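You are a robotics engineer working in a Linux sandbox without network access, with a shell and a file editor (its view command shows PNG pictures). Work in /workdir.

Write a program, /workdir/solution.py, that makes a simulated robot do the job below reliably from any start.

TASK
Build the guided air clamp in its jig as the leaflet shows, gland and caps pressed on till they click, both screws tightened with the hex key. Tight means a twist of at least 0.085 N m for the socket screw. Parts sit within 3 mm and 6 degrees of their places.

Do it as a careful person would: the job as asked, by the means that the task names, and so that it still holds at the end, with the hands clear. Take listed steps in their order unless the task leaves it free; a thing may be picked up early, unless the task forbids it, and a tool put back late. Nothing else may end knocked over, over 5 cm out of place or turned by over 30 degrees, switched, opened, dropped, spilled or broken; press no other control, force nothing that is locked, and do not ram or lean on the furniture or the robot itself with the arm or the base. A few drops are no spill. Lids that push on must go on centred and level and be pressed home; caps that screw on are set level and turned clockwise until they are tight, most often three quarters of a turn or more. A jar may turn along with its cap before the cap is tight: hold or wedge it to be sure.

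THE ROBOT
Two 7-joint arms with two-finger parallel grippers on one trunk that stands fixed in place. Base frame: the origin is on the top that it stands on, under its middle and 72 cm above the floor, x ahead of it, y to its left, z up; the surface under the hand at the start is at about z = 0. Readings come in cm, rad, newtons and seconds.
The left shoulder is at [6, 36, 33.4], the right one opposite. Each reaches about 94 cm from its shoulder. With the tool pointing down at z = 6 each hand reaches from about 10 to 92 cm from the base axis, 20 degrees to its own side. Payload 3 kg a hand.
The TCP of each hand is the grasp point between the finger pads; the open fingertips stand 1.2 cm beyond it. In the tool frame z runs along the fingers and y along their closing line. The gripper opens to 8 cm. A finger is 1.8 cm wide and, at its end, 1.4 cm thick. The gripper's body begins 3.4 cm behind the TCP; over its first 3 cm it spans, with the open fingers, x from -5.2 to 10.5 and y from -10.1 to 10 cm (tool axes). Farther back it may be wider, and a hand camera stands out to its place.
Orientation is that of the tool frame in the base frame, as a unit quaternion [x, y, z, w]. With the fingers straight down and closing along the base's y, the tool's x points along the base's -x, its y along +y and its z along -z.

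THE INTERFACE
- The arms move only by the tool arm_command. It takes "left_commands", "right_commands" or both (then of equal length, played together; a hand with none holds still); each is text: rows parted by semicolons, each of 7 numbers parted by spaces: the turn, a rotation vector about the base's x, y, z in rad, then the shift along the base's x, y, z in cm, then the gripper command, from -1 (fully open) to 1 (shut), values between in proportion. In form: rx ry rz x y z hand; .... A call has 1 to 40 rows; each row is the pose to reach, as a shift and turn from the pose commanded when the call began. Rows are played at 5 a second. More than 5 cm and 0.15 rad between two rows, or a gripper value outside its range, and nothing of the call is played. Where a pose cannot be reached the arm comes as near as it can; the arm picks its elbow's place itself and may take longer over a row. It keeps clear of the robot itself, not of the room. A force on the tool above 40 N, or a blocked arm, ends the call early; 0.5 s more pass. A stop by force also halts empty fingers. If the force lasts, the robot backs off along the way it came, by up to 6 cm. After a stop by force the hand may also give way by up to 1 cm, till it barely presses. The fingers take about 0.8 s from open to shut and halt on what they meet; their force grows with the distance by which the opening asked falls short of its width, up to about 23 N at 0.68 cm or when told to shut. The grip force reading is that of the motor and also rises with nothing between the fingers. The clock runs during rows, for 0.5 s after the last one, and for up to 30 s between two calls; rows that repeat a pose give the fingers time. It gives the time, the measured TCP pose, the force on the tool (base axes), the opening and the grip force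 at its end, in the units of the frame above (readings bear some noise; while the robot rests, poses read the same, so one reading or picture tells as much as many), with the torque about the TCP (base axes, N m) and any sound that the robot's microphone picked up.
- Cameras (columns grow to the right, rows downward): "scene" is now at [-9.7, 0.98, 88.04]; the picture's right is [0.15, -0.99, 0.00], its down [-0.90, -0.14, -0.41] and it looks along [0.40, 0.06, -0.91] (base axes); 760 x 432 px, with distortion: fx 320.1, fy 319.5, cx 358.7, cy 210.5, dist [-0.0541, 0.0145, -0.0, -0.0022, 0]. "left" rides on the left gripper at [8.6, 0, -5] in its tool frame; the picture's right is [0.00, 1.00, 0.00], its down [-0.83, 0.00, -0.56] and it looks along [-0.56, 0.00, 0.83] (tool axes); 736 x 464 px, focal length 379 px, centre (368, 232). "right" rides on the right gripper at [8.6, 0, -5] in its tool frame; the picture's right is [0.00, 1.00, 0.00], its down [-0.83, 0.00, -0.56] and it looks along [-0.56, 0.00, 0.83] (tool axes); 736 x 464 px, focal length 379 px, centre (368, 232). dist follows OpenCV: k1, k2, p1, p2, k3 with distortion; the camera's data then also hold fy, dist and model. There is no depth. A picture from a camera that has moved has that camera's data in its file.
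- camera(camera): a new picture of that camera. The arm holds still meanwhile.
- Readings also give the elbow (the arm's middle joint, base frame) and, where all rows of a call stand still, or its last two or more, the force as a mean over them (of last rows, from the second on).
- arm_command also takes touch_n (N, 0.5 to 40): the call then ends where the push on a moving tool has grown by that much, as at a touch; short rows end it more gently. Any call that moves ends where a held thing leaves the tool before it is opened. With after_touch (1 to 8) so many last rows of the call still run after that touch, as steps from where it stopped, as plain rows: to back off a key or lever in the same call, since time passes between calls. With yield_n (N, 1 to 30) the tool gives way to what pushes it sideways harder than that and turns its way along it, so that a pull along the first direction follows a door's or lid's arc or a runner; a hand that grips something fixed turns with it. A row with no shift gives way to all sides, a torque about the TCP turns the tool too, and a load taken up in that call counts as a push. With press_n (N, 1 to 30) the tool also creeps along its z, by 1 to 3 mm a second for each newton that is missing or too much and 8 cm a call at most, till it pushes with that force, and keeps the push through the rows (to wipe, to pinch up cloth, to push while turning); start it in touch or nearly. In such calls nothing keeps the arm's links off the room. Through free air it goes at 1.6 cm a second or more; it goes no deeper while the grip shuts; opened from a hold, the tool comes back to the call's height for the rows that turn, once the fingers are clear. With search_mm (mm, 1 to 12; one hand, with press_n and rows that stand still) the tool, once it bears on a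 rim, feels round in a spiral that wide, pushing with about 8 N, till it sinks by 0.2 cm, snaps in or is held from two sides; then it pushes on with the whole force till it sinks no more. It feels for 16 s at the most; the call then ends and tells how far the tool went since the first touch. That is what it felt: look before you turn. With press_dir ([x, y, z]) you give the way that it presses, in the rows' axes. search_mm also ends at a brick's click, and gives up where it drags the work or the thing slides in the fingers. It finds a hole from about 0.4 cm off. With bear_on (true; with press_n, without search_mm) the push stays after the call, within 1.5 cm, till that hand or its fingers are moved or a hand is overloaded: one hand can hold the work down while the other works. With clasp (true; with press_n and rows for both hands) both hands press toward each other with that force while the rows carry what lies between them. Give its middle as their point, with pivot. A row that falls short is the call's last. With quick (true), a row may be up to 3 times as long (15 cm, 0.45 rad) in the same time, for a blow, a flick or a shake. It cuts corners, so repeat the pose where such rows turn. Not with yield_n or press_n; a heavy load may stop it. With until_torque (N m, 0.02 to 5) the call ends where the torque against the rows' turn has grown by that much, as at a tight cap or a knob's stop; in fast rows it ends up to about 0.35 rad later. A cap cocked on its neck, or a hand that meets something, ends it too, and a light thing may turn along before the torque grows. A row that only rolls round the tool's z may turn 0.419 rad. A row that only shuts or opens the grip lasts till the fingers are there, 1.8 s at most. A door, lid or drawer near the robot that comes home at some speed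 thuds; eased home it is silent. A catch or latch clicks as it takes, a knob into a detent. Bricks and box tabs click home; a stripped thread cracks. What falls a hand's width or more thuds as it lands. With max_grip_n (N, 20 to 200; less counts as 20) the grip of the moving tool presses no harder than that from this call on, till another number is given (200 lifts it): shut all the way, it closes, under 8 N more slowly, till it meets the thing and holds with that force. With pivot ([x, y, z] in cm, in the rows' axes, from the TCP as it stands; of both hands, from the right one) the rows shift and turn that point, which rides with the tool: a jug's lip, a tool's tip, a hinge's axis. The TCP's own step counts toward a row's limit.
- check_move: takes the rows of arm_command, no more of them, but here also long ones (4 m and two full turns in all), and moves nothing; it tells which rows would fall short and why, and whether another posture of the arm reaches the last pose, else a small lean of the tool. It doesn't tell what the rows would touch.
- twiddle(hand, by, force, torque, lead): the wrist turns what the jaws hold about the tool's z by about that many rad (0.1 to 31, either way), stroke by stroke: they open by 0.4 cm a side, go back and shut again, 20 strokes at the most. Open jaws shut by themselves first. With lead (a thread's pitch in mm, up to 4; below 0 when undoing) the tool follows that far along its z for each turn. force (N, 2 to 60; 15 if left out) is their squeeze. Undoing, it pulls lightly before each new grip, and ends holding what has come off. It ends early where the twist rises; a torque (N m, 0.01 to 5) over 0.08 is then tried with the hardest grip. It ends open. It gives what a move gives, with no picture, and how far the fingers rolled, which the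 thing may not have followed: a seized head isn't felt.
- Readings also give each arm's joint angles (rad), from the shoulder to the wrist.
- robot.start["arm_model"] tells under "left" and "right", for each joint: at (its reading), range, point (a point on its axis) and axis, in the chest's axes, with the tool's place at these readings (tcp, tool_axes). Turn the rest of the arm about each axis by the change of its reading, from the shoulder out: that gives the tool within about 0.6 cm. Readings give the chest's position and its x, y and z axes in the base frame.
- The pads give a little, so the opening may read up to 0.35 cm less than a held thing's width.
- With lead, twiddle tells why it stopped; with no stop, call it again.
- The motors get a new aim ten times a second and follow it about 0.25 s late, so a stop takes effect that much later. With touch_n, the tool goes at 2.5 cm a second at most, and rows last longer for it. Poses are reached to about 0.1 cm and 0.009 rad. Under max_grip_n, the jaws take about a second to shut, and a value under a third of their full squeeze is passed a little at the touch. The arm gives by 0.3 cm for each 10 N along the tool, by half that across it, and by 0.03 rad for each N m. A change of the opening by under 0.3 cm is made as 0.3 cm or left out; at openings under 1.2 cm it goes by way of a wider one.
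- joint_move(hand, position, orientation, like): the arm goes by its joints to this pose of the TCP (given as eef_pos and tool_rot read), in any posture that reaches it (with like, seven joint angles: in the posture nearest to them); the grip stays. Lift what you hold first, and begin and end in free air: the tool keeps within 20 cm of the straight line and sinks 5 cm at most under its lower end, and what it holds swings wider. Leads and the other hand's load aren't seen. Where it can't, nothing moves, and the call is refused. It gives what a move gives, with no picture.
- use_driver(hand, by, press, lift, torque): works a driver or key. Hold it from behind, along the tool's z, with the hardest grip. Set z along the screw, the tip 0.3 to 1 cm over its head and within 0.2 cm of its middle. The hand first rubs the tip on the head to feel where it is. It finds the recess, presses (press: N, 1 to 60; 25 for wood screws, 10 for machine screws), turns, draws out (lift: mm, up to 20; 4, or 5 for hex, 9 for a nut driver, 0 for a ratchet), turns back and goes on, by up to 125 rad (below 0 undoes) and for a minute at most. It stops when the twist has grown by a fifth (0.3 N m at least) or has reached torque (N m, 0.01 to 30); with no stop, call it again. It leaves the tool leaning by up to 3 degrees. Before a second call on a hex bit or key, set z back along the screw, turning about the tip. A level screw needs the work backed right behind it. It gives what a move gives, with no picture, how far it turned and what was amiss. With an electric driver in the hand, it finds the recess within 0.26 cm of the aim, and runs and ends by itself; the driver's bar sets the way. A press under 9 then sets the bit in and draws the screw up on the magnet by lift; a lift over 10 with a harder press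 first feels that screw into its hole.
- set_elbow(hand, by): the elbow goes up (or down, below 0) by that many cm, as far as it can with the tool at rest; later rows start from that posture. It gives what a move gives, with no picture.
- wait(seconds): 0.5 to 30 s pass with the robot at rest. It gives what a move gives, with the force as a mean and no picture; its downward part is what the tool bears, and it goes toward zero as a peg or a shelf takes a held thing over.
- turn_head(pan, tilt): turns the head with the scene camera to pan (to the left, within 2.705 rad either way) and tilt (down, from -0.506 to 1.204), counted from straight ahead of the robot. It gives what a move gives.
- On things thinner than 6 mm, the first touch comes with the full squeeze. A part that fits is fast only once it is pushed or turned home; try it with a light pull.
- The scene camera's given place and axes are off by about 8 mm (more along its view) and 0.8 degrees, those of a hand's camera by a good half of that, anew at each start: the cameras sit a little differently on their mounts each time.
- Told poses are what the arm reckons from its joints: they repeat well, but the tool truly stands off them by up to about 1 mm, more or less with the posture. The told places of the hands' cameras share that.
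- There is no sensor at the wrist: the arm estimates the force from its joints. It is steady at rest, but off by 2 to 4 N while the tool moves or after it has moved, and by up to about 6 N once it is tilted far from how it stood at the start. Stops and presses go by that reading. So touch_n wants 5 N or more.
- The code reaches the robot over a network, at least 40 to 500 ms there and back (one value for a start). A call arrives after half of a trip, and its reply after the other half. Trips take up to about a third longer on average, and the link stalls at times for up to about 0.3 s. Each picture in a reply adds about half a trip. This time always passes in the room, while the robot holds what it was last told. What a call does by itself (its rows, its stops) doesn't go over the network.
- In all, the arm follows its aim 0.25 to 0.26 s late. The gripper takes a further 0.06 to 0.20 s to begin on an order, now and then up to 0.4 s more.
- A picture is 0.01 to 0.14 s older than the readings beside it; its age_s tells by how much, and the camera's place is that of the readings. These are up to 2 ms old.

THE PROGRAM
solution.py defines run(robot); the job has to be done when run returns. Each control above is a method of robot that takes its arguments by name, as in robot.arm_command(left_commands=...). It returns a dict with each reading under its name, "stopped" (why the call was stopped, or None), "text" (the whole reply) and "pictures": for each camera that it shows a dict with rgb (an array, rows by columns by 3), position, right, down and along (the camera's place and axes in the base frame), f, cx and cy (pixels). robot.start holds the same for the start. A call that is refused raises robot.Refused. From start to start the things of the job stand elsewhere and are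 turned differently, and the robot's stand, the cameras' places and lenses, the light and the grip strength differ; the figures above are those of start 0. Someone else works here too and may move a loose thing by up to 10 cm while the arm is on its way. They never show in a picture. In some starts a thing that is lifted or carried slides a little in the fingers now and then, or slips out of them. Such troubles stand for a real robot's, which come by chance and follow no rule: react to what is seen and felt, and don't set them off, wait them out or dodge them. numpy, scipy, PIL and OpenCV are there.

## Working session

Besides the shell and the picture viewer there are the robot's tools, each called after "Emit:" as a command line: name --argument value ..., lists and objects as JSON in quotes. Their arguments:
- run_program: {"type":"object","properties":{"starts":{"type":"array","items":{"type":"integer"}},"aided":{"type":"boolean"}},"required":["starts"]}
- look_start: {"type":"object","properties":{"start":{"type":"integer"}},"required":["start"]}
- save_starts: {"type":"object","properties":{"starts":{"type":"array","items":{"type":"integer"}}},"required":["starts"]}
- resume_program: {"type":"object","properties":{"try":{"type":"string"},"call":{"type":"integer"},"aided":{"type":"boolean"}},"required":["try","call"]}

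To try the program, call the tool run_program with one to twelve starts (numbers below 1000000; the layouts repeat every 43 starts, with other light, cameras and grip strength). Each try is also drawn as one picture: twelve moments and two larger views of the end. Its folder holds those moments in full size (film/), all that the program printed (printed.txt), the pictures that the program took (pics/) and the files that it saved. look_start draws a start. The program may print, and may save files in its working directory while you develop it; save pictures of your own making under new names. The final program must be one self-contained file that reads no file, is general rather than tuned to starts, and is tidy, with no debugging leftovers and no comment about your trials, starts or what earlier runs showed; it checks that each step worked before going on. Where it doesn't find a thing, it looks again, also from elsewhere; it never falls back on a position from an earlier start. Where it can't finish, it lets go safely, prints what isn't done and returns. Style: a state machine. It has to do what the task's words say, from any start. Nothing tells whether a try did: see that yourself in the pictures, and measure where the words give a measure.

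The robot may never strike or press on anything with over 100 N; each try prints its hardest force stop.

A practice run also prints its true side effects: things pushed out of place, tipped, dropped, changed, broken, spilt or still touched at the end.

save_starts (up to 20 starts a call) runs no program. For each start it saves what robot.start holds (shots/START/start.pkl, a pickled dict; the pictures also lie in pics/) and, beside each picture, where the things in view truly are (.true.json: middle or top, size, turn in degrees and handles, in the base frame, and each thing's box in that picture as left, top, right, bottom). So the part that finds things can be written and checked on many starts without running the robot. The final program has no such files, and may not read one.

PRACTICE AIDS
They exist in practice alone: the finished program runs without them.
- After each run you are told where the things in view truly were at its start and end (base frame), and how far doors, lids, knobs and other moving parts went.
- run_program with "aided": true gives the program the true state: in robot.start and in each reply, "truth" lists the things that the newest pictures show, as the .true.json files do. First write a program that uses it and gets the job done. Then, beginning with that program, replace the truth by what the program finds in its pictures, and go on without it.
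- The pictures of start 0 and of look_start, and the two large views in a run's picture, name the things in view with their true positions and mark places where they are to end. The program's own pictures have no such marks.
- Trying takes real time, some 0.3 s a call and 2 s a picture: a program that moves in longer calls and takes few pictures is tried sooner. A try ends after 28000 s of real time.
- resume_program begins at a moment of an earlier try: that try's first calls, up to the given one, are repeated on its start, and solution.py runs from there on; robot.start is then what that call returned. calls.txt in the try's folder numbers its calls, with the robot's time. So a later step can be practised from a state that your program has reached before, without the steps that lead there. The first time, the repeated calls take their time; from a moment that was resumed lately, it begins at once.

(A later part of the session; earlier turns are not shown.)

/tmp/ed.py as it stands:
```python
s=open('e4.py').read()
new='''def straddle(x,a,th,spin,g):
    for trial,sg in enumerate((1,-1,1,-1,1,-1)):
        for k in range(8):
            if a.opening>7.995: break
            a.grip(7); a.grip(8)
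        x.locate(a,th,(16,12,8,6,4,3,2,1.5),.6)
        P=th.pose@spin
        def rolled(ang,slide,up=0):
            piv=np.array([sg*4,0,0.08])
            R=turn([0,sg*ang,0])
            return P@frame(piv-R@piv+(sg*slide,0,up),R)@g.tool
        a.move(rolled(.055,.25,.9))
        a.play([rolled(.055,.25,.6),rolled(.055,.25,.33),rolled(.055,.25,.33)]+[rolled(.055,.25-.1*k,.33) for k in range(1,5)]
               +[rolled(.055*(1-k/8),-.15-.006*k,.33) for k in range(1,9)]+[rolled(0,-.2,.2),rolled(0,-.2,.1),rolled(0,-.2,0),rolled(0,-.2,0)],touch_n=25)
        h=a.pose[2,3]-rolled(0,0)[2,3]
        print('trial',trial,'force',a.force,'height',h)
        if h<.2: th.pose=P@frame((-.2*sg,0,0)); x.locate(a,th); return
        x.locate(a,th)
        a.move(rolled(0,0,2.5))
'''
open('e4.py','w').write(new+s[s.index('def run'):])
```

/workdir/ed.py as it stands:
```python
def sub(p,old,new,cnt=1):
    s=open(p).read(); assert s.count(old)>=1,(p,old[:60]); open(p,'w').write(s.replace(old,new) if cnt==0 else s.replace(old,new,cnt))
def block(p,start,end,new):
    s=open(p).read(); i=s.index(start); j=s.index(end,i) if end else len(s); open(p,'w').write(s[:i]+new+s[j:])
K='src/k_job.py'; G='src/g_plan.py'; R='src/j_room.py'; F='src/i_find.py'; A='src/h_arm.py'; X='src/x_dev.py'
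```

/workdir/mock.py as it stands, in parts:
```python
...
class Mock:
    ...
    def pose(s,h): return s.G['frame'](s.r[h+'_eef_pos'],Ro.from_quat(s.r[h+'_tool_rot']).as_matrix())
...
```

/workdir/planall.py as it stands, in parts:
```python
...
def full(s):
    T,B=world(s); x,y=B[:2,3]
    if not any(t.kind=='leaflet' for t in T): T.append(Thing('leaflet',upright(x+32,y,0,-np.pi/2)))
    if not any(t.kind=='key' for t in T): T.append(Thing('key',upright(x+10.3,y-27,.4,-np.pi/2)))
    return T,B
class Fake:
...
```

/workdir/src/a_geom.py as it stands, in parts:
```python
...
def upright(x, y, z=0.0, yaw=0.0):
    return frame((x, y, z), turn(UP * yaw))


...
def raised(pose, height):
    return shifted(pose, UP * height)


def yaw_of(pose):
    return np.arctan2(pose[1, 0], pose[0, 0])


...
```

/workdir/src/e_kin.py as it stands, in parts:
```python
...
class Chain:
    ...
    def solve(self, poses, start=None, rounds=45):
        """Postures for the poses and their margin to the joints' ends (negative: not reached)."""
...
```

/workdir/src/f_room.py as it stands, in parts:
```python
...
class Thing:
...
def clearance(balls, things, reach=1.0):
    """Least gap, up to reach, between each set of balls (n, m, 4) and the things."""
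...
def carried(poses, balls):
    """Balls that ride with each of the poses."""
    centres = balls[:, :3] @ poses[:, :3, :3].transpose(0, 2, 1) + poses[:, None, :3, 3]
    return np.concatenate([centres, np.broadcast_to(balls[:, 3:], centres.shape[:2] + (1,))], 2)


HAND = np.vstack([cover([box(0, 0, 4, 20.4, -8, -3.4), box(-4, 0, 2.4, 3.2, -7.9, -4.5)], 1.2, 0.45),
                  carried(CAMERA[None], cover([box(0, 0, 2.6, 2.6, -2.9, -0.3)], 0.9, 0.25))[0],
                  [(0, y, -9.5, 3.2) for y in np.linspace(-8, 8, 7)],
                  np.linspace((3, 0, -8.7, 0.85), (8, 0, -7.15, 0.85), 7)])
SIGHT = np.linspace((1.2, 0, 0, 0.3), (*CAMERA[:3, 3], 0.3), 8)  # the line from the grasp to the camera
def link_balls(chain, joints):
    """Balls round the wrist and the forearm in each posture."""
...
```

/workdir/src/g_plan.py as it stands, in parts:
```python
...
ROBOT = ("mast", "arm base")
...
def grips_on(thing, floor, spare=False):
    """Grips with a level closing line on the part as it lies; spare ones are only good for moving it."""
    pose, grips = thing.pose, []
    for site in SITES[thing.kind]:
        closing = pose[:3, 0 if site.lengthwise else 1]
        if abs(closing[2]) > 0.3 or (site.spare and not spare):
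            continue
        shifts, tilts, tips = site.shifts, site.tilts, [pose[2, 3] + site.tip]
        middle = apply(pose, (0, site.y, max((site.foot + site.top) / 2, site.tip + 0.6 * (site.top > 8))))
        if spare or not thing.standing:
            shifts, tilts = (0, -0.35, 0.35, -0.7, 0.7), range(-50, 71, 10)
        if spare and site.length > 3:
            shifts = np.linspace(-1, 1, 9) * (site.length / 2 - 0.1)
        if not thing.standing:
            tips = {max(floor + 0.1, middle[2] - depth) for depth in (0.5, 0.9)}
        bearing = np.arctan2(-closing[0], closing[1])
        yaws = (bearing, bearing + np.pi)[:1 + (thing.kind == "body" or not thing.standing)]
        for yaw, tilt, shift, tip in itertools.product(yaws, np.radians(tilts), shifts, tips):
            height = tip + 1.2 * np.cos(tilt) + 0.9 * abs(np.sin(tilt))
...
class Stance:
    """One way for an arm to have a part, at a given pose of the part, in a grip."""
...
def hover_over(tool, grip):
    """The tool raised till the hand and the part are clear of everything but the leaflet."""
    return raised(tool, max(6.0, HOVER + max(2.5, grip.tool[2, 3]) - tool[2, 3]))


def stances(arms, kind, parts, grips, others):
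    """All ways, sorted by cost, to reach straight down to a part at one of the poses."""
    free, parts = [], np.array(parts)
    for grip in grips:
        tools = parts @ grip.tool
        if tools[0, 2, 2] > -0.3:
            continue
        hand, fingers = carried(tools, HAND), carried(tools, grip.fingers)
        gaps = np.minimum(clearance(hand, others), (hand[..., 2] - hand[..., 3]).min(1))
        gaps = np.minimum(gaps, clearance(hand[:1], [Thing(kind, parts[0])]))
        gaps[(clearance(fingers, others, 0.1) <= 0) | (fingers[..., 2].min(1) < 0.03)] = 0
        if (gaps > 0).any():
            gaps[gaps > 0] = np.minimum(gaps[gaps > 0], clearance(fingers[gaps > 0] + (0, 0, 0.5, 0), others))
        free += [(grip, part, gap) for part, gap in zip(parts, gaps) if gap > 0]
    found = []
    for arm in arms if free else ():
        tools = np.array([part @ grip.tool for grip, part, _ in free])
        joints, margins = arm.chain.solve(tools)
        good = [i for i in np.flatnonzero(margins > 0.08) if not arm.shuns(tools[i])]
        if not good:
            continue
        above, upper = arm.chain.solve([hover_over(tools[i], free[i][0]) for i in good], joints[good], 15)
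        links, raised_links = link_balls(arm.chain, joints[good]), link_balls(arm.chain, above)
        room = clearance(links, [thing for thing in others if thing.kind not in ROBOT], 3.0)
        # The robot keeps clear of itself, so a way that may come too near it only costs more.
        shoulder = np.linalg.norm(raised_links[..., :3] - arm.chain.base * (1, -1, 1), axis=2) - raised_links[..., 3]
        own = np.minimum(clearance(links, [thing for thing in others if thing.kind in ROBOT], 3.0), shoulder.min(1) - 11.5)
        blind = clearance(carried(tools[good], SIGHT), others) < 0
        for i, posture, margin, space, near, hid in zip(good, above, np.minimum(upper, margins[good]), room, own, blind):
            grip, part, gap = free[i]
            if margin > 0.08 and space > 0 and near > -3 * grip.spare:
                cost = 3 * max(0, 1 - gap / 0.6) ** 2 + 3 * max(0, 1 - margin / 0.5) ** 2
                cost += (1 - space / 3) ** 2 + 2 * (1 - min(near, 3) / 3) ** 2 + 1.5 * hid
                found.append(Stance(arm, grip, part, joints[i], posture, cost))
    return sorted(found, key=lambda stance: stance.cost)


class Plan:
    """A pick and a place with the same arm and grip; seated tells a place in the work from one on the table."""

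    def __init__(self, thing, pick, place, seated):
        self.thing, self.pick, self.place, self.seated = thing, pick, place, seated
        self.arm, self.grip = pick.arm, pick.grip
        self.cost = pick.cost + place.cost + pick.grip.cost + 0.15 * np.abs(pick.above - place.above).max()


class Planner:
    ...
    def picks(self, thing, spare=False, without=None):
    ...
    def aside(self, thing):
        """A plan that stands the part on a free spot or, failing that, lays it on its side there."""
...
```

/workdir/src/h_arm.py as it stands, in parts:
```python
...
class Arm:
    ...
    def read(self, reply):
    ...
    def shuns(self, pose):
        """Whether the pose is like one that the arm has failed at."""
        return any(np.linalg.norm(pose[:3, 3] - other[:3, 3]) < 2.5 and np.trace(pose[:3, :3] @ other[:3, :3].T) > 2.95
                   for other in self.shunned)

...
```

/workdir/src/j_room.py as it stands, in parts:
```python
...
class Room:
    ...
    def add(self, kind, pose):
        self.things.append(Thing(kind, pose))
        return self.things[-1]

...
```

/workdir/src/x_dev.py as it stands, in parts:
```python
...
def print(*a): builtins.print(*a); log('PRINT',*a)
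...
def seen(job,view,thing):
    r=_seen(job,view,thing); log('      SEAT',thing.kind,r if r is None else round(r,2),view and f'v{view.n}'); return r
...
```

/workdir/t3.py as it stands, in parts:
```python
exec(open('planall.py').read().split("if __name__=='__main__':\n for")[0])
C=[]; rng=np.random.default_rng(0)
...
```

```bash
cd /workdir && python - <<'E'
exec(open('/workdir/ed.py').read())
block(G,'def stances(','class Plan:','''def stances(arms, kind, parts, grips, others):
    """All ways, sorted by cost, to reach straight down to a part at one of the poses.

    The robot keeps clear of itself, so a spare grip that may come too near it only costs more."""
    free, parts = [], np.array(parts)
    body = [thing for thing in others if thing.kind in ROBOT]
    things = [thing for thing in others if thing.kind not in ROBOT]
    for grip in grips:
        tools = parts @ grip.tool
        if tools[0, 2, 2] > -0.3:
            continue
        hand, fingers = carried(tools, HAND), carried(tools, grip.fingers)
        gaps = np.minimum(clearance(hand, things), (hand[..., 2] - hand[..., 3]).min(1) + 0.2 * grip.spare)
        gaps = np.minimum(gaps, clearance(hand[:1], [Thing(kind, parts[0])]))
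        gaps[(clearance(fingers, things, 0.1) <= 0) | (fingers[..., 2].min(1) < 0.03)] = 0
        good = gaps > 0
        if good.any():
            gaps = np.minimum(gaps[good], clearance(fingers[good] + (0, 0, 0.5, 0), things))
            nears = 3 * np.minimum(clearance(hand[good], body), clearance(fingers[good], body) + 0.5)
            free += [(grip, part, gap, near) for part, gap, near in zip(parts[good], gaps, nears) if near > -2.6 * grip.spare]
    found = []
    for arm in arms if free else ():
        tools = np.array([part @ grip.tool for grip, part, _, _ in free])
        joints, margins = arm.chain.solve(tools)
        good = [i for i in np.flatnonzero(margins > 0.05) if not arm.shuns(tools[i])]
        if not good:
            continue
        midway, middle = arm.chain.solve([raised(tools[i], 8) for i in good], joints[good], 12)
        above, upper = arm.chain.solve([hover_over(tools[i], free[i][0]) for i in good], midway, 12)
        margins = np.min([margins[good], middle, upper], 0)
        links, raised_links = link_balls(arm.chain, joints[good]), link_balls(arm.chain, above)
        shoulder = np.linalg.norm(raised_links[..., :3] - arm.chain.base * (1, -1, 1), axis=2) - raised_links[..., 3]
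        own = np.minimum(clearance(links, body, 3.0), shoulder.min(1) - 11.5)
        blind = clearance(carried(tools[good], SIGHT), things) < 0
        for i, posture, margin, space, near, hid in zip(good, above, margins, clearance(links, things, 3.0), own, blind):
            grip, part, gap, near = *free[i][:3], min(near, free[i][3])
            if margin > 0.08 - 0.05 * grip.spare and gap > 0 and space > 0 and near > -2.6 * grip.spare:
                cost = 3 * max(0, 1 - gap / 0.6) ** 2 + 3 * max(0, 1 - margin / 0.5) ** 2
                cost += (1 - space / 3) ** 2 + 2 * (1 - near / 3) ** 2 + 1.5 * hid
                found.append(Stance(arm, grip, part, joints[i], posture, cost))
    return sorted(found, key=lambda stance: stance.cost)


''')
sub(G,'(0, -0.35, 0.35, -0.7, 0.7), range(-50, 71, 10)','(0, -0.35, 0.35, -0.7, 0.7), range(-50, 71, 10 - 5 * spare)')
s=open('planall.py').read().replace("upright(x+32,y,0,-np.pi/2)","upright(x+32,y-5,0,-np.pi/2)"); open('planall.py','w').write(s)
E
export OMP_NUM_THREADS=1; (python planall.py 4 6 10 17 > pa0.txt 2>&1 &) ; timeout 570 python planall.py 39 41 34 25 > pa1.txt 2>&1; sleep 15; sort -n pa0.txt pa1.txt | cut -c1-260
```

```text
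4 13 seal c5.4
6 14 ring:ring>(16,14)c7.3t-30 seal c5.5 block c5.3 screw? screw?
10 22 body NONE cap c6.5 seal c6.7 screw?
17 19 body c5.4 gland NONE plate:plate>(36,-38)c7.1t50 seal c5.5 block:block>(18,-12)c1.6t40
25 69 body:body>(20,12)c6.3t55 seal:seal>(34,-36)c8.9t15 seal:block>(20,-12)c0.1t20 seal:screw>(30,-54)c4.6t15 seal:screw>(30,-54)c0.6t40 screw:seal>(20,-12)c0.6t0 screw:seal>(20,-12)c0.0t25 screw:seal>(20,-12)c0.0t25 screw:seal>(20,-12)c0.0t25
34 20 body:bush>(16,-14)c0.2t30 ring:ring>(18,12)c5.3t35 plate:plate>(20,10)c12.0t10 seal? screw? screw?
39 16 ring:ring>(44,2)c3.1t35 cap:cap>(16,-16)c6.7t40 screw? screw?
41 23 body:bush>(22,10)c0.3t35 body:body>(36,46)c8.4t40 ring c6.3 plate:plate>(20,12)c8.2t25 seal c6.7
```

```bash
cd /workdir && cat > t4.py <<'E'
exec(open('planall.py').read().split("if __name__=='__main__':\n for")[0])
for s,kind in ((10,'body'),(17,'gland'),(6,'ring'),(25,'seal')):
    T,B=full(s); P=Planner(Fake(T)); th=[t for t in T if t.kind==kind][0]
    if s==25:
        for t in T:
            if t.kind in('body',): t.pose=B; t.fitted=True
    pk=P.picks(th,True); seen=set(); print(s,kind,len(pk),len(P.picks(th)))
    for p in pk:
        k=(p.arm.side,round(np.degrees(yaw_of(p.tool))),round(np.degrees(np.arcsin(p.tool[2,0]))),p.grip.width)
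        if k not in seen and len(seen)<7: seen.add(k); print('   ',k,round(p.cost,1),round(p.grip.cost,1),p.grip.tool[:3,3])
    if s==25:
        pl=P.aside(th); print(pl.place.part, pl.grip.width, pl.arm.side); th.pose=pl.place.part; print([(p.arm.side,round(np.degrees(np.arcsin(p.tool[2,0])))) for p in P.picks(th)])
E
OMP_NUM_THREADS=1 python t4.py
```

```text
10 body 0 0
17 gland 0 0
6 ring 26 0
    ('right', 7, -30, 2.3) 5.0 2.4 [-0.35  -0.     1.769]
    ('right', -8, -30, 2.3) 5.1 2.4 [-0.35  -0.     1.769]
    ('left', -173, 50, 2.3) 6.1 1.0 [0.35  0.    1.741]
    ('right', -23, -30, 2.3) 6.3 2.4 [-0.35  -0.     1.769]
    ('left', -158, 50, 2.3) 7.0 1.0 [0.35  0.    1.741]
    ('left', -143, 50, 2.3) 7.1 1.0 [0.35  0.    1.741]
    ('right', 22, -30, 2.3) 7.8 1.4 [0.    0.    1.769]
25 seal 178 4
    ('right', -165, 5, 7.97) 0.0 4.3 [0.    0.    1.354]
    ('right', -165, 10, 7.97) 0.0 5.1 [0.    0.7   1.418]
    ('right', -165, 0, 7.97) 0.2 4.4 [0.   0.   1.28]
    ('left', 15, 20, 7.97) 0.3 4.9 [-0.    -0.7    1.515]
    ('right', -165, -5, 7.97) 0.4 5.3 [0.    0.7   1.354]
    ('right', -165, 15, 7.97) 0.4 5.0 [0.    0.7   1.472]
    ('left', 15, 25, 7.97) 0.4 4.9 [-0.    -0.7    1.548]
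[[ -0.866  -0.5     0.     34.   ]
 [  0.5    -0.866   0.    -36.   ]
 [  0.      0.      1.      0.   ]
 [  0.      0.      0.      1.   ]] 7.97 right
[('left', 35), ('left', 30), ('left', 25), ('right', 35), ('right', 30), ('left', 20), ('left', 40), ('right', 25), ('right', 40), ('right', 20)]
```

```bash
cd /workdir && cat > t4.py <<'E'
exec(open('planall.py').read().split("if __name__=='__main__':\n for")[0])
T,B=full(10); P=Planner(Fake(T)); th=[t for t in T if t.kind=='body'][0]
rb=[t for t in T if t.kind in ROBOT]
out=[]
for g in grips_on(th,0,True):
    t=th.pose@g.tool; h=clearance(carried(t[None],HAND),rb,3)[0]
    if h>-1.3 and t[2,2]<-.3:
        for a in arms:
            q,m=a.chain.solve([t]); q1,m1=a.chain.solve([raised(t,8)],q,12); q2,m2=a.chain.solve([hover_over(t,g)],q1,12)
            L=link_balls(a.chain,q2); sh=(np.linalg.norm(L[...,:3]-a.chain.base*(1,-1,1),axis=2)-L[...,3]).min()-11.5
            if m[0]>0: out.append((a.side,round(np.degrees(yaw_of(t))),round(np.degrees(np.arcsin(t[2,0]))),round(g.tool[0,3],1),round(h,1),round(clearance(link_balls(a.chain,q),rb,3)[0],1),round(sh,1),m[0].round(2),m1[0].round(2),m2[0].round(2)))
for o in sorted(set(out),key=lambda o:-min(3*o[4],o[5]))[:10]: print(*o)
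E
OMP_NUM_THREADS=1 python t4.py
```

```text
left -151 -50 0.0 -0.5 -1.8 28.1 0.11 0.01 0.05
left 29 50 0.0 -0.5 -1.9 28.1 0.1 0.01 0.04
right 29 20 1.1 -0.9 -2.3 1.3 0.75 0.68 0.68
right 29 25 1.1 -0.8 -2.7 1.8 0.76 0.68 0.66
left 29 55 -1.1 -0.9 -2.1 28.0 0.13 0.03 0.04
right 29 20 2.1 -0.4 -2.9 1.9 0.73 0.66 0.66
left 29 45 1.1 -0.8 -2.9 28.3 0.08 -1.0 0.03
left -151 -45 1.1 -0.8 -2.9 28.3 0.08 -1.0 0.05
left 29 50 -1.1 -1.0 -2.2 28.4 0.09 -1.0 0.02
right -151 0 2.1 -1.0 -3.1 2.9 0.75 0.73 0.77
```

```bash
cd /workdir && wc -l src/*.py && cat ed.py mk.py && cat src/g_plan.py src/h_arm.py
```

```text
    66 src/a_geom.py
   121 src/b_shape.py
   125 src/c_view.py
    51 src/d_parts.py
    63 src/e_kin.py
    94 src/f_room.py
   229 src/g_plan.py
   116 src/h_arm.py
   199 src/i_find.py
   281 src/j_room.py
   527 src/k_job.py
    97 src/x_dev.py
   145 src/x_exp.py
    40 src/x_test_arm.py
  2154 total
def sub(p,old,new,cnt=1):
    s=open(p).read(); assert s.count(old)>=1,(p,old[:60]); open(p,'w').write(s.replace(old,new) if cnt==0 else s.replace(old,new,cnt))
def block(p,start,end,new):
    s=open(p).read(); i=s.index(start); j=s.index(end,i) if end else len(s); open(p,'w').write(s[:i]+new+s[j:])
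K='src/k_job.py'; G='src/g_plan.py'; R='src/j_room.py'; F='src/i_find.py'; A='src/h_arm.py'; X='src/x_dev.py'
import sys,pickle,base64
PARTS=('a_geom','b_shape','c_view','d_parts','e_kin','f_room','g_plan','h_arm','i_find','j_room','k_job')
src=''.join(open(f'/workdir/src/{f}.py').read() for f in PARTS)
args=sys.argv[1:]
if 'final' not in args:
    src+=open('/workdir/src/x_dev.py').read()
    for a in args:
        if a.endswith('.pkl'): src+='\nSTATE=pickle.loads(base64.b64decode(%r))\n'%base64.b64encode(open(a,'rb').read()).decode()
        elif a.endswith('.py'): src+=open(a).read()
open('/workdir/solution.py','w').write(src); compile(src,'s','exec')


class Site:
    """Two opposite faces to hold a part by: their distance, the heights and the length that they span,
    and the fingertips' height on the standing part. Lengthwise faces lie across the part's x."""

    def __init__(self, width, foot, top, tip, length=0.0, y=0.0, lengthwise=False, shifts=(0, -0.4, 0.4),
                 tilts=range(-20, 61, 10), spare=False):
        self.width, self.foot, self.top, self.tip, self.length, self.y = width, foot, top, tip, length, y
        self.lengthwise, self.shifts, self.tilts, self.spare = lengthwise, shifts, tilts, spare
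        along = np.linspace(-length / 2, length / 2, 1 + int(length / 0.3))
        self.points = np.array([((0, y + u, z) if lengthwise else (u, y, z)) for u in along
                                for z in np.arange(foot + 0.025, top, 0.05)])


SITES = {
    "body": [Site(4, 3.2, 6, 3.7, 8.8, y=1.3, shifts=(0, -1.2, 1.2))],
    "piston": [Site(1, 1.3, 8.2, 6.4), Site(2.42, 0, 1.3, 0.15, spare=True)],
    "ring": [Site(2.3, 0, 0.95, 0.28)],
    "gland": [Site(3.3, 0.9, 1.8, 1.02)],
    "bush": [Site(2.13, 1.6, 2.5, 1.72)],
    "rod": [Site(1, 0, 8.2, 6.5)],
    "plate": [Site(3, 0, 1.2, 0.15, 8.8, shifts=(0, -1.5, 1.5))],
    "cap": [Site(1.8, 0, 1.27, 0.18)],
    "seal": [Site(7.97, 0, 0.66, 0.08, 2.36, lengthwise=True, shifts=(0.25,), tilts=range(20, 46, 5)),
             Site(2.36, 0, 0.66, 0.1, 7.97, spare=True)],
    "block": [Site(3.45, 1.8, 3, 1.92, lengthwise=True), Site(2.4, 0, 1.8, 0.4, 8, spare=True)],
    "screw": [Site(1, 3.2, 3.8, 2.75)],
    "key": [Site(1.92, 12.3, 14.05, 12.25, 6.3, shifts=(0,), tilts=(0,)),
            Site(6.32, 12.3, 14.05, 12.25, 1.9, lengthwise=True, shifts=())],
}
FOLDS = {"body": 1, "plate": 2, "seal": 2, "block": 2, "key": 2}
ROBOT = ("mast", "arm base")
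ROUND = 24
HOVER = 18.0


class Grip:
    """The tool's pose in a part's frame."""

    def __init__(self, site, tool, cost, play, spare):
        self.site, self.tool, self.cost, self.spare = site, tool, cost, spare
        self.width = site.width
        self.opening = min(8.0, site.width + play)
        self.fingers = cover(finger_solids(self.opening), 0.5, 0.05)


def spun(pose, angle):
    return pose @ upright(0, 0, 0, angle)


def grips_on(thing, floor, spare=False):
    """Grips with a level closing line on the part as it lies; spare ones are only good for moving it."""
    pose, grips = thing.pose, []
    for site in SITES[thing.kind]:
        closing = pose[:3, 0 if site.lengthwise else 1]
        if abs(closing[2]) > 0.3 or (site.spare and not spare):
            continue
        shifts, tilts, tips = site.shifts, site.tilts, [pose[2, 3] + site.tip]
        middle = apply(pose, (0, site.y, max((site.foot + site.top) / 2, site.tip + 0.6 * (site.top > 8))))
        if spare or not thing.standing:
            shifts, tilts = (0, -0.35, 0.35, -0.7, 0.7), range(-50, 71, 10 - 5 * spare)
        if spare and site.length > 3:
            shifts = np.linspace(-1, 1, 9) * (site.length / 2 - 0.1)
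        if not thing.standing:
            tips = {max(floor + 0.1, middle[2] - depth) for depth in (0.5, 0.9)}
        bearing = np.arctan2(-closing[0], closing[1])
        yaws = (bearing, bearing + np.pi)[:1 + (thing.kind == "body" or not thing.standing)]
        for yaw, tilt, shift, tip in itertools.product(yaws, np.radians(tilts), shifts, tips):
            height = tip + 1.2 * np.cos(tilt) + 0.9 * abs(np.sin(tilt))
            tool = frame((middle[0] + shift * np.cos(yaw), middle[1] + shift * np.sin(yaw), height), tool_axes(yaw, tilt))
            points = apply(inverse(tool) @ pose, site.points)
            points = points[(np.abs(points[:, 0]) < 0.88) & (np.abs(points[:, 2] - 0.28) < 0.92)]
            held = np.linalg.norm(np.ptp(points, axis=0)) + 0.05 if len(points) else 0
            shut = carried(tool[None], cover(finger_solids(site.width + 0.3), 0.5, 0.05))
            if held > (0.33 if spare else 0.42) and clearance(shut, [thing])[0] > 0:
                cost = 1.2 * abs(shift) + abs(tilt - 0.4) + 3 * max(0, 0.7 - held) + 4 * (spare and site.width > 7)
                grips += [Grip(site, inverse(pose) @ tool, cost + extra, play, spare)
                          for play, extra in ((0.9, 0), (0.45, 1))[:1 + spare]]
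    return grips


class Stance:
    """One way for an arm to have a part, at a given pose of the part, in a grip."""

    def __init__(self, arm, grip, part, joints, above, cost):
        self.arm, self.grip, self.part, self.joints, self.above, self.cost = arm, grip, part, joints, above, cost
        self.tool = part @ grip.tool
        self.hover = hover_over(self.tool, grip)


def hover_over(tool, grip):
    """The tool raised till the hand and the part are clear of everything but the leaflet."""
    return raised(tool, max(6.0, HOVER + max(2.5, grip.tool[2, 3]) - tool[2, 3]))


def stances(arms, kind, parts, grips, others):
    """All ways, sorted by cost, to reach straight down to a part at one of the poses.

    The robot keeps clear of itself, so a spare grip that may come too near it only costs more."""
    free, parts = [], np.array(parts)
    body = [thing for thing in others if thing.kind in ROBOT]
    things = [thing for thing in others if thing.kind not in ROBOT]
    for grip in grips:
        tools = parts @ grip.tool
        if tools[0, 2, 2] > -0.3:
            continue
        hand, fingers = carried(tools, HAND), carried(tools, grip.fingers)
        gaps = np.minimum(clearance(hand, things), (hand[..., 2] - hand[..., 3]).min(1) + 0.2 * grip.spare)
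        gaps = np.minimum(gaps, clearance(hand[:1], [Thing(kind, parts[0])]))
        gaps[(clearance(fingers, things, 0.1) <= 0) | (fingers[..., 2].min(1) < 0.03)] = 0
        good = gaps > 0
        if good.any():
            gaps = np.minimum(gaps[good], clearance(fingers[good] + (0, 0, 0.5, 0), things))
            nears = 3 * np.minimum(clearance(hand[good], body), clearance(fingers[good], body) + 0.5)
            free += [(grip, part, gap, near) for part, gap, near in zip(parts[good], gaps, nears) if near > -2.6 * grip.spare]
    found = []
    for arm in arms if free else ():
        tools = np.array([part @ grip.tool for grip, part, _, _ in free])
        joints, margins = arm.chain.solve(tools)
        good = [i for i in np.flatnonzero(margins > 0.05) if not arm.shuns(tools[i])]
        if not good:
            continue
        midway, middle = arm.chain.solve([raised(tools[i], 8) for i in good], joints[good], 12)
        above, upper = arm.chain.solve([hover_over(tools[i], free[i][0]) for i in good], midway, 12)
        margins = np.min([margins[good], middle, upper], 0)
        links, raised_links = link_balls(arm.chain, joints[good]), link_balls(arm.chain, above)
        shoulder = np.linalg.norm(raised_links[..., :3] - arm.chain.base * (1, -1, 1), axis=2) - raised_links[..., 3]
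        own = np.minimum(clearance(links, body, 3.0), shoulder.min(1) - 11.5)
        blind = clearance(carried(tools[good], SIGHT), things) < 0
        for i, posture, margin, space, near, hid in zip(good, above, margins, clearance(links, things, 3.0), own, blind):
            grip, part, gap, near = *free[i][:3], min(near, free[i][3])
            if margin > 0.08 - 0.05 * grip.spare and gap > 0 and space > 0 and near > -2.6 * grip.spare:
                cost = 3 * max(0, 1 - gap / 0.6) ** 2 + 3 * max(0, 1 - margin / 0.5) ** 2
                cost += (1 - space / 3) ** 2 + 2 * (1 - near / 3) ** 2 + 1.5 * hid
                found.append(Stance(arm, grip, part, joints[i], posture, cost))
    return sorted(found, key=lambda stance: stance.cost)


class Plan:
    """A pick and a place with the same arm and grip; seated tells a place in the work from one on the table."""

    def __init__(self, thing, pick, place, seated):
        self.thing, self.pick, self.place, self.seated = thing, pick, place, seated
        self.arm, self.grip = pick.arm, pick.grip
        self.cost = pick.cost + place.cost + pick.grip.cost + 0.15 * np.abs(pick.above - place.above).max()


class Planner:
    def __init__(self, room):
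        self.arms, self.things, self.table, self.others = room.arms, room.things, room.table, room.others

    def picks(self, thing, spare=False, without=None):
        others = self.others(thing, without)
        if thing.kind in ROUNDS and not thing.standing:
            thing.pose = spun(thing.pose, np.arctan2(thing.pose[2, 1], thing.pose[2, 0]))
        floor = 0 if thing.standing else floor_at(thing.middle, others)
        folds = FOLDS.get(thing.kind, ROUND) if thing.standing else 1
        parts = [spun(thing.pose, 2 * np.pi * k / folds) for k in range(folds)]
        return stances(self.arms, thing.kind, parts, grips_on(thing, floor, spare), others)

    def pair(self, thing, picks, parts, seated):
        """The cheapest plan from one of the picks to one of the part's poses."""
        groups = {}
        grips = list({pick.grip: None for pick in sorted(picks, key=lambda pick: pick.cost + pick.grip.cost)})
        for first in range(0, len(grips), 30):
            arms = [arm for arm in self.arms if any(pick.arm is arm for pick in picks)]
            for place in stances(arms, thing.kind, parts, grips[first:first + 30], self.others(thing)):
                groups.setdefault((place.arm, place.grip), []).append(place)
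            plans = [Plan(thing, pick, place, seated) for pick in picks
                     for place in groups.get((pick.arm, pick.grip), [])[:8]]
            if plans:
                return min(plans, key=lambda plan: plan.cost)
        return None

    def direct(self, thing, seat):
        folds = FOLDS.get(thing.kind, ROUND)
        return self.pair(thing, self.picks(thing), [spun(seat, 2 * np.pi * k / folds) for k in range(folds)], True)

    def free_spots(self, thing, arm):
        """Places on the table with room all round, the near ones first."""
        spots = np.array([(x, y, 0.0) for x in range(16, 60, 2) for y in range(-70, 71, 2)])
        outline = self.table[:, :2].astype(np.float32)
        spots = spots[[cv2.pointPolygonTest(outline, tuple(spot[:2]), True) > 9 for spot in spots]]
        others = self.others(thing)
        low = clearance(np.c_[spots, np.full(len(spots), thing.shape.radius)][:, None], others, 4)
        high = clearance(np.c_[spots + UP * 12, np.full(len(spots), 5)][:, None], others, 7)
        reach = np.linalg.norm(spots[:, :2] - arm.chain.base[:2], axis=1)
        costs = 0.03 * np.linalg.norm(spots - thing.pose[:3, 3], axis=1) + 0.08 * np.maximum(np.abs(reach - 40) - 10, 0)
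        order = np.argsort(costs - low - 0.5 * high)
        return [spots[i] for i in order[:40:8] if low[i] > 1]

    def aside(self, thing):
        """A plan that stands the part on a free spot or, failing that, lays it on its side there."""
        picks = self.picks(thing, spare=True)
        for roll, lift in ((0, 0), (0, 0.35), (90, 0), (-90, 0)):
            rest = resting(thing.kind, roll)
            if thing.kind in ROUNDS:
                rest = spun(rest, np.pi / 2)
            for arm in {pick.arm: None for pick in picks}:
                for x, y, _ in self.free_spots(thing, arm)[:2]:
                    parts = [upright(x, y, lift, yaw) @ rest for yaw in np.arange(12) * np.pi / 6]
                    plan = self.pair(thing, [pick for pick in picks if pick.arm is arm], parts, False)
                    if plan:
                        return plan
        return None

    def toward(self, wanted, seat):
        """The next plan on the way to seating one of the wanted parts."""
        loose = [thing for thing in self.things if thing.kind in SITES and not thing.fitted]
        room = carried(seat[None], cover(wanted[0].shape.solids, 0.8, 0.3))
        for thing in loose:
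            if thing not in wanted and clearance(room, [thing])[0] < 0:
                return self.aside(thing)
        plans = [plan for plan in (self.direct(thing, seat) for thing in wanted) if plan]
        if plans:
            return min(plans, key=lambda plan: plan.cost)
        for thing in wanted:
            stuck = not thing.standing or not self.picks(thing) or thing.moves == 0
            plan = self.aside(thing) if stuck else None
            if plan:
                return plan
        for thing in wanted:
            for other in sorted(loose, key=lambda other: np.linalg.norm(other.middle - thing.middle))[1:5]:
                if other.kind not in ("rod", "key") and self.picks(thing, True, other):
                    plan = self.aside(other)
                    if plan:
                        return plan
        return None


# ------------------------------------------------------------------ motion

class Trouble(Exception):
    """A step cannot go on as planned."""


class Dropped(Trouble):
    """The part has left the fingers."""


def between(start, goal, shares):
    spin = turn_vector(goal[:3, :3] @ start[:3, :3].T)
    return [frame(start[:3, 3] + share * (goal[:3, 3] - start[:3, 3]), turn(share * spin) @ start[:3, :3])
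            for share in shares]


class Arm:
    def __init__(self, robot, side):
        self.robot, self.side = robot, side
        self.sign = 1 if side == "left" else -1
        start = robot.start
        self.chain = Chain(start["arm_model"][side], frame(start["chest position"], np.array(start["chest axes"]).T))
        self.mount = np.eye(4)  # how the camera truly sits, from where it is told to be
        self.width = 8.0
        self.held, self.in_hand = None, None
        self.shunned, self.sounds = [], []
        self.read(start)

    def read(self, reply):
        self.pose = frame(reply[self.side + "_eef_pos"], Rotation.from_quat(reply[self.side + "_tool_rot"]).as_matrix())
        self.joints = np.array(reply[self.side + "_joint angles"])
        self.opening = reply[self.side + "_gripper_width"]
        self.twist = reply[self.side + "_ft_torque"][2]
        self.stopped = reply["stopped"] or ""
        self.sounds.append(str(reply.get("heard", "")))
        if self.held and ("left the tool" in self.stopped or self.opening < 0.25):
            raise Dropped("the %s slipped out" % self.held.kind)

    @property
    def load(self):
        """Pose of the held part."""
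        return self.pose @ self.in_hand

    @property
    def free_turn(self):
        """How far the wrist can still turn anticlockwise, seen from above."""
        chain = self.chain
        return (self.joints[6] - chain.low[6] if chain.mirror > 0 else chain.high[6] - self.joints[6]) - 0.2

    def holding_at(self, pose):
        """The tool pose that puts the held part at a pose."""
        return pose @ inverse(self.in_hand)

    def shuns(self, pose):
        """Whether the pose is like one that the arm has failed at."""
        return any(np.linalg.norm(pose[:3, 3] - other[:3, 3]) < 2.5 and np.trace(pose[:3, :3] @ other[:3, :3].T) > 2.95
                   for other in self.shunned)

    def rows(self, poses):
        rows = [np.r_[turn_vector(pose[:3, :3] @ self.pose[:3, :3].T), pose[:3, 3] - self.pose[:3, 3], 1 - self.width / 4]
                for pose in poses]
        return {self.side + "_commands": ";".join(" ".join("%.4f" % value for value in row) for row in rows)}

    def reaches(self, goal):
        return "would fall short" not in self.robot.check_move(**self.rows(between(self.pose, goal, (0.3, 0.6, 0.8, 1))))["text"]

    def play(self, poses, **options):
        """Moves through the poses; tells whether nothing stopped the move."""
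        self.read(self.robot.arm_command(**self.rows(poses), **options))
        return not self.stopped

    def move(self, goal, step=3.0, **options):
        """A straight move that starts and ends gently."""
        spin = np.linalg.norm(turn_vector(goal[:3, :3] @ self.pose[:3, :3].T))
        count = int(np.clip(np.ceil(1.5 * max(np.linalg.norm(goal[:3, 3] - self.pose[:3, 3]) / step, spin / 0.12)), 1, 39))
        shares = np.arange(1, count + 1) / count
        return self.play(between(self.pose, goal, shares ** 2 * (3 - 2 * shares)) + [goal], **options)

    def feel(self, goal, touch=6.0, step=0.12):
        """A slow straight move that ends at a touch."""
        count = int(np.clip(np.ceil(np.linalg.norm(goal[:3, 3] - self.pose[:3, 3]) / step), 1, 40))
        return self.play(between(self.pose, goal, np.arange(1, count + 1) / count), touch_n=touch)

    def press(self, force, rows=10, **options):
        self.play([self.pose] * rows, press_n=force, press_dir=[0, 0, -1], **options)

    def rise(self, height):
        return self.move(raised(self.pose, height))

    def grip(self, width):
        self.width = float(np.clip(width, 0, 8))
        self.play([self.pose] * 3)

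    def swing(self, pose, joints):
        self.read(self.robot.joint_move(hand=self.side, position=pose[:3, 3].tolist(), like=joints.tolist(),
                                        orientation=Rotation.from_matrix(pose[:3, :3]).as_quat().tolist()))
        if self.stopped:
            raise Trouble("the %s arm was stopped on its way" % self.side)

    def glide(self, pose, joints):
        """Follows the straight line in joint space, in pieces that are nearly straight for the tool too."""
        for pieces in (1, 2, 3, 4):
            path = np.linspace(self.joints, joints, 8 * pieces + 1)
            tools = self.chain.forward(path)[0]
            tracks = [tools[8 * k:8 * k + 9, :3, 3] for k in range(pieces)]
            if all(np.linalg.norm(track - np.linspace(track[0], track[-1], 9), axis=1).max() < 16
                   and track[:, 2].min() > track[::8, 2].min() - 4 for track in tracks):
                break
        for k in range(8, 8 * pieces, 8):
            self.swing(tools[k], path[k])
        self.swing(pose, joints)

    def look(self):
        return View(self.robot.camera(camera=self.side)["pictures"][self.side], self.mount, self.opening, self.side)
```

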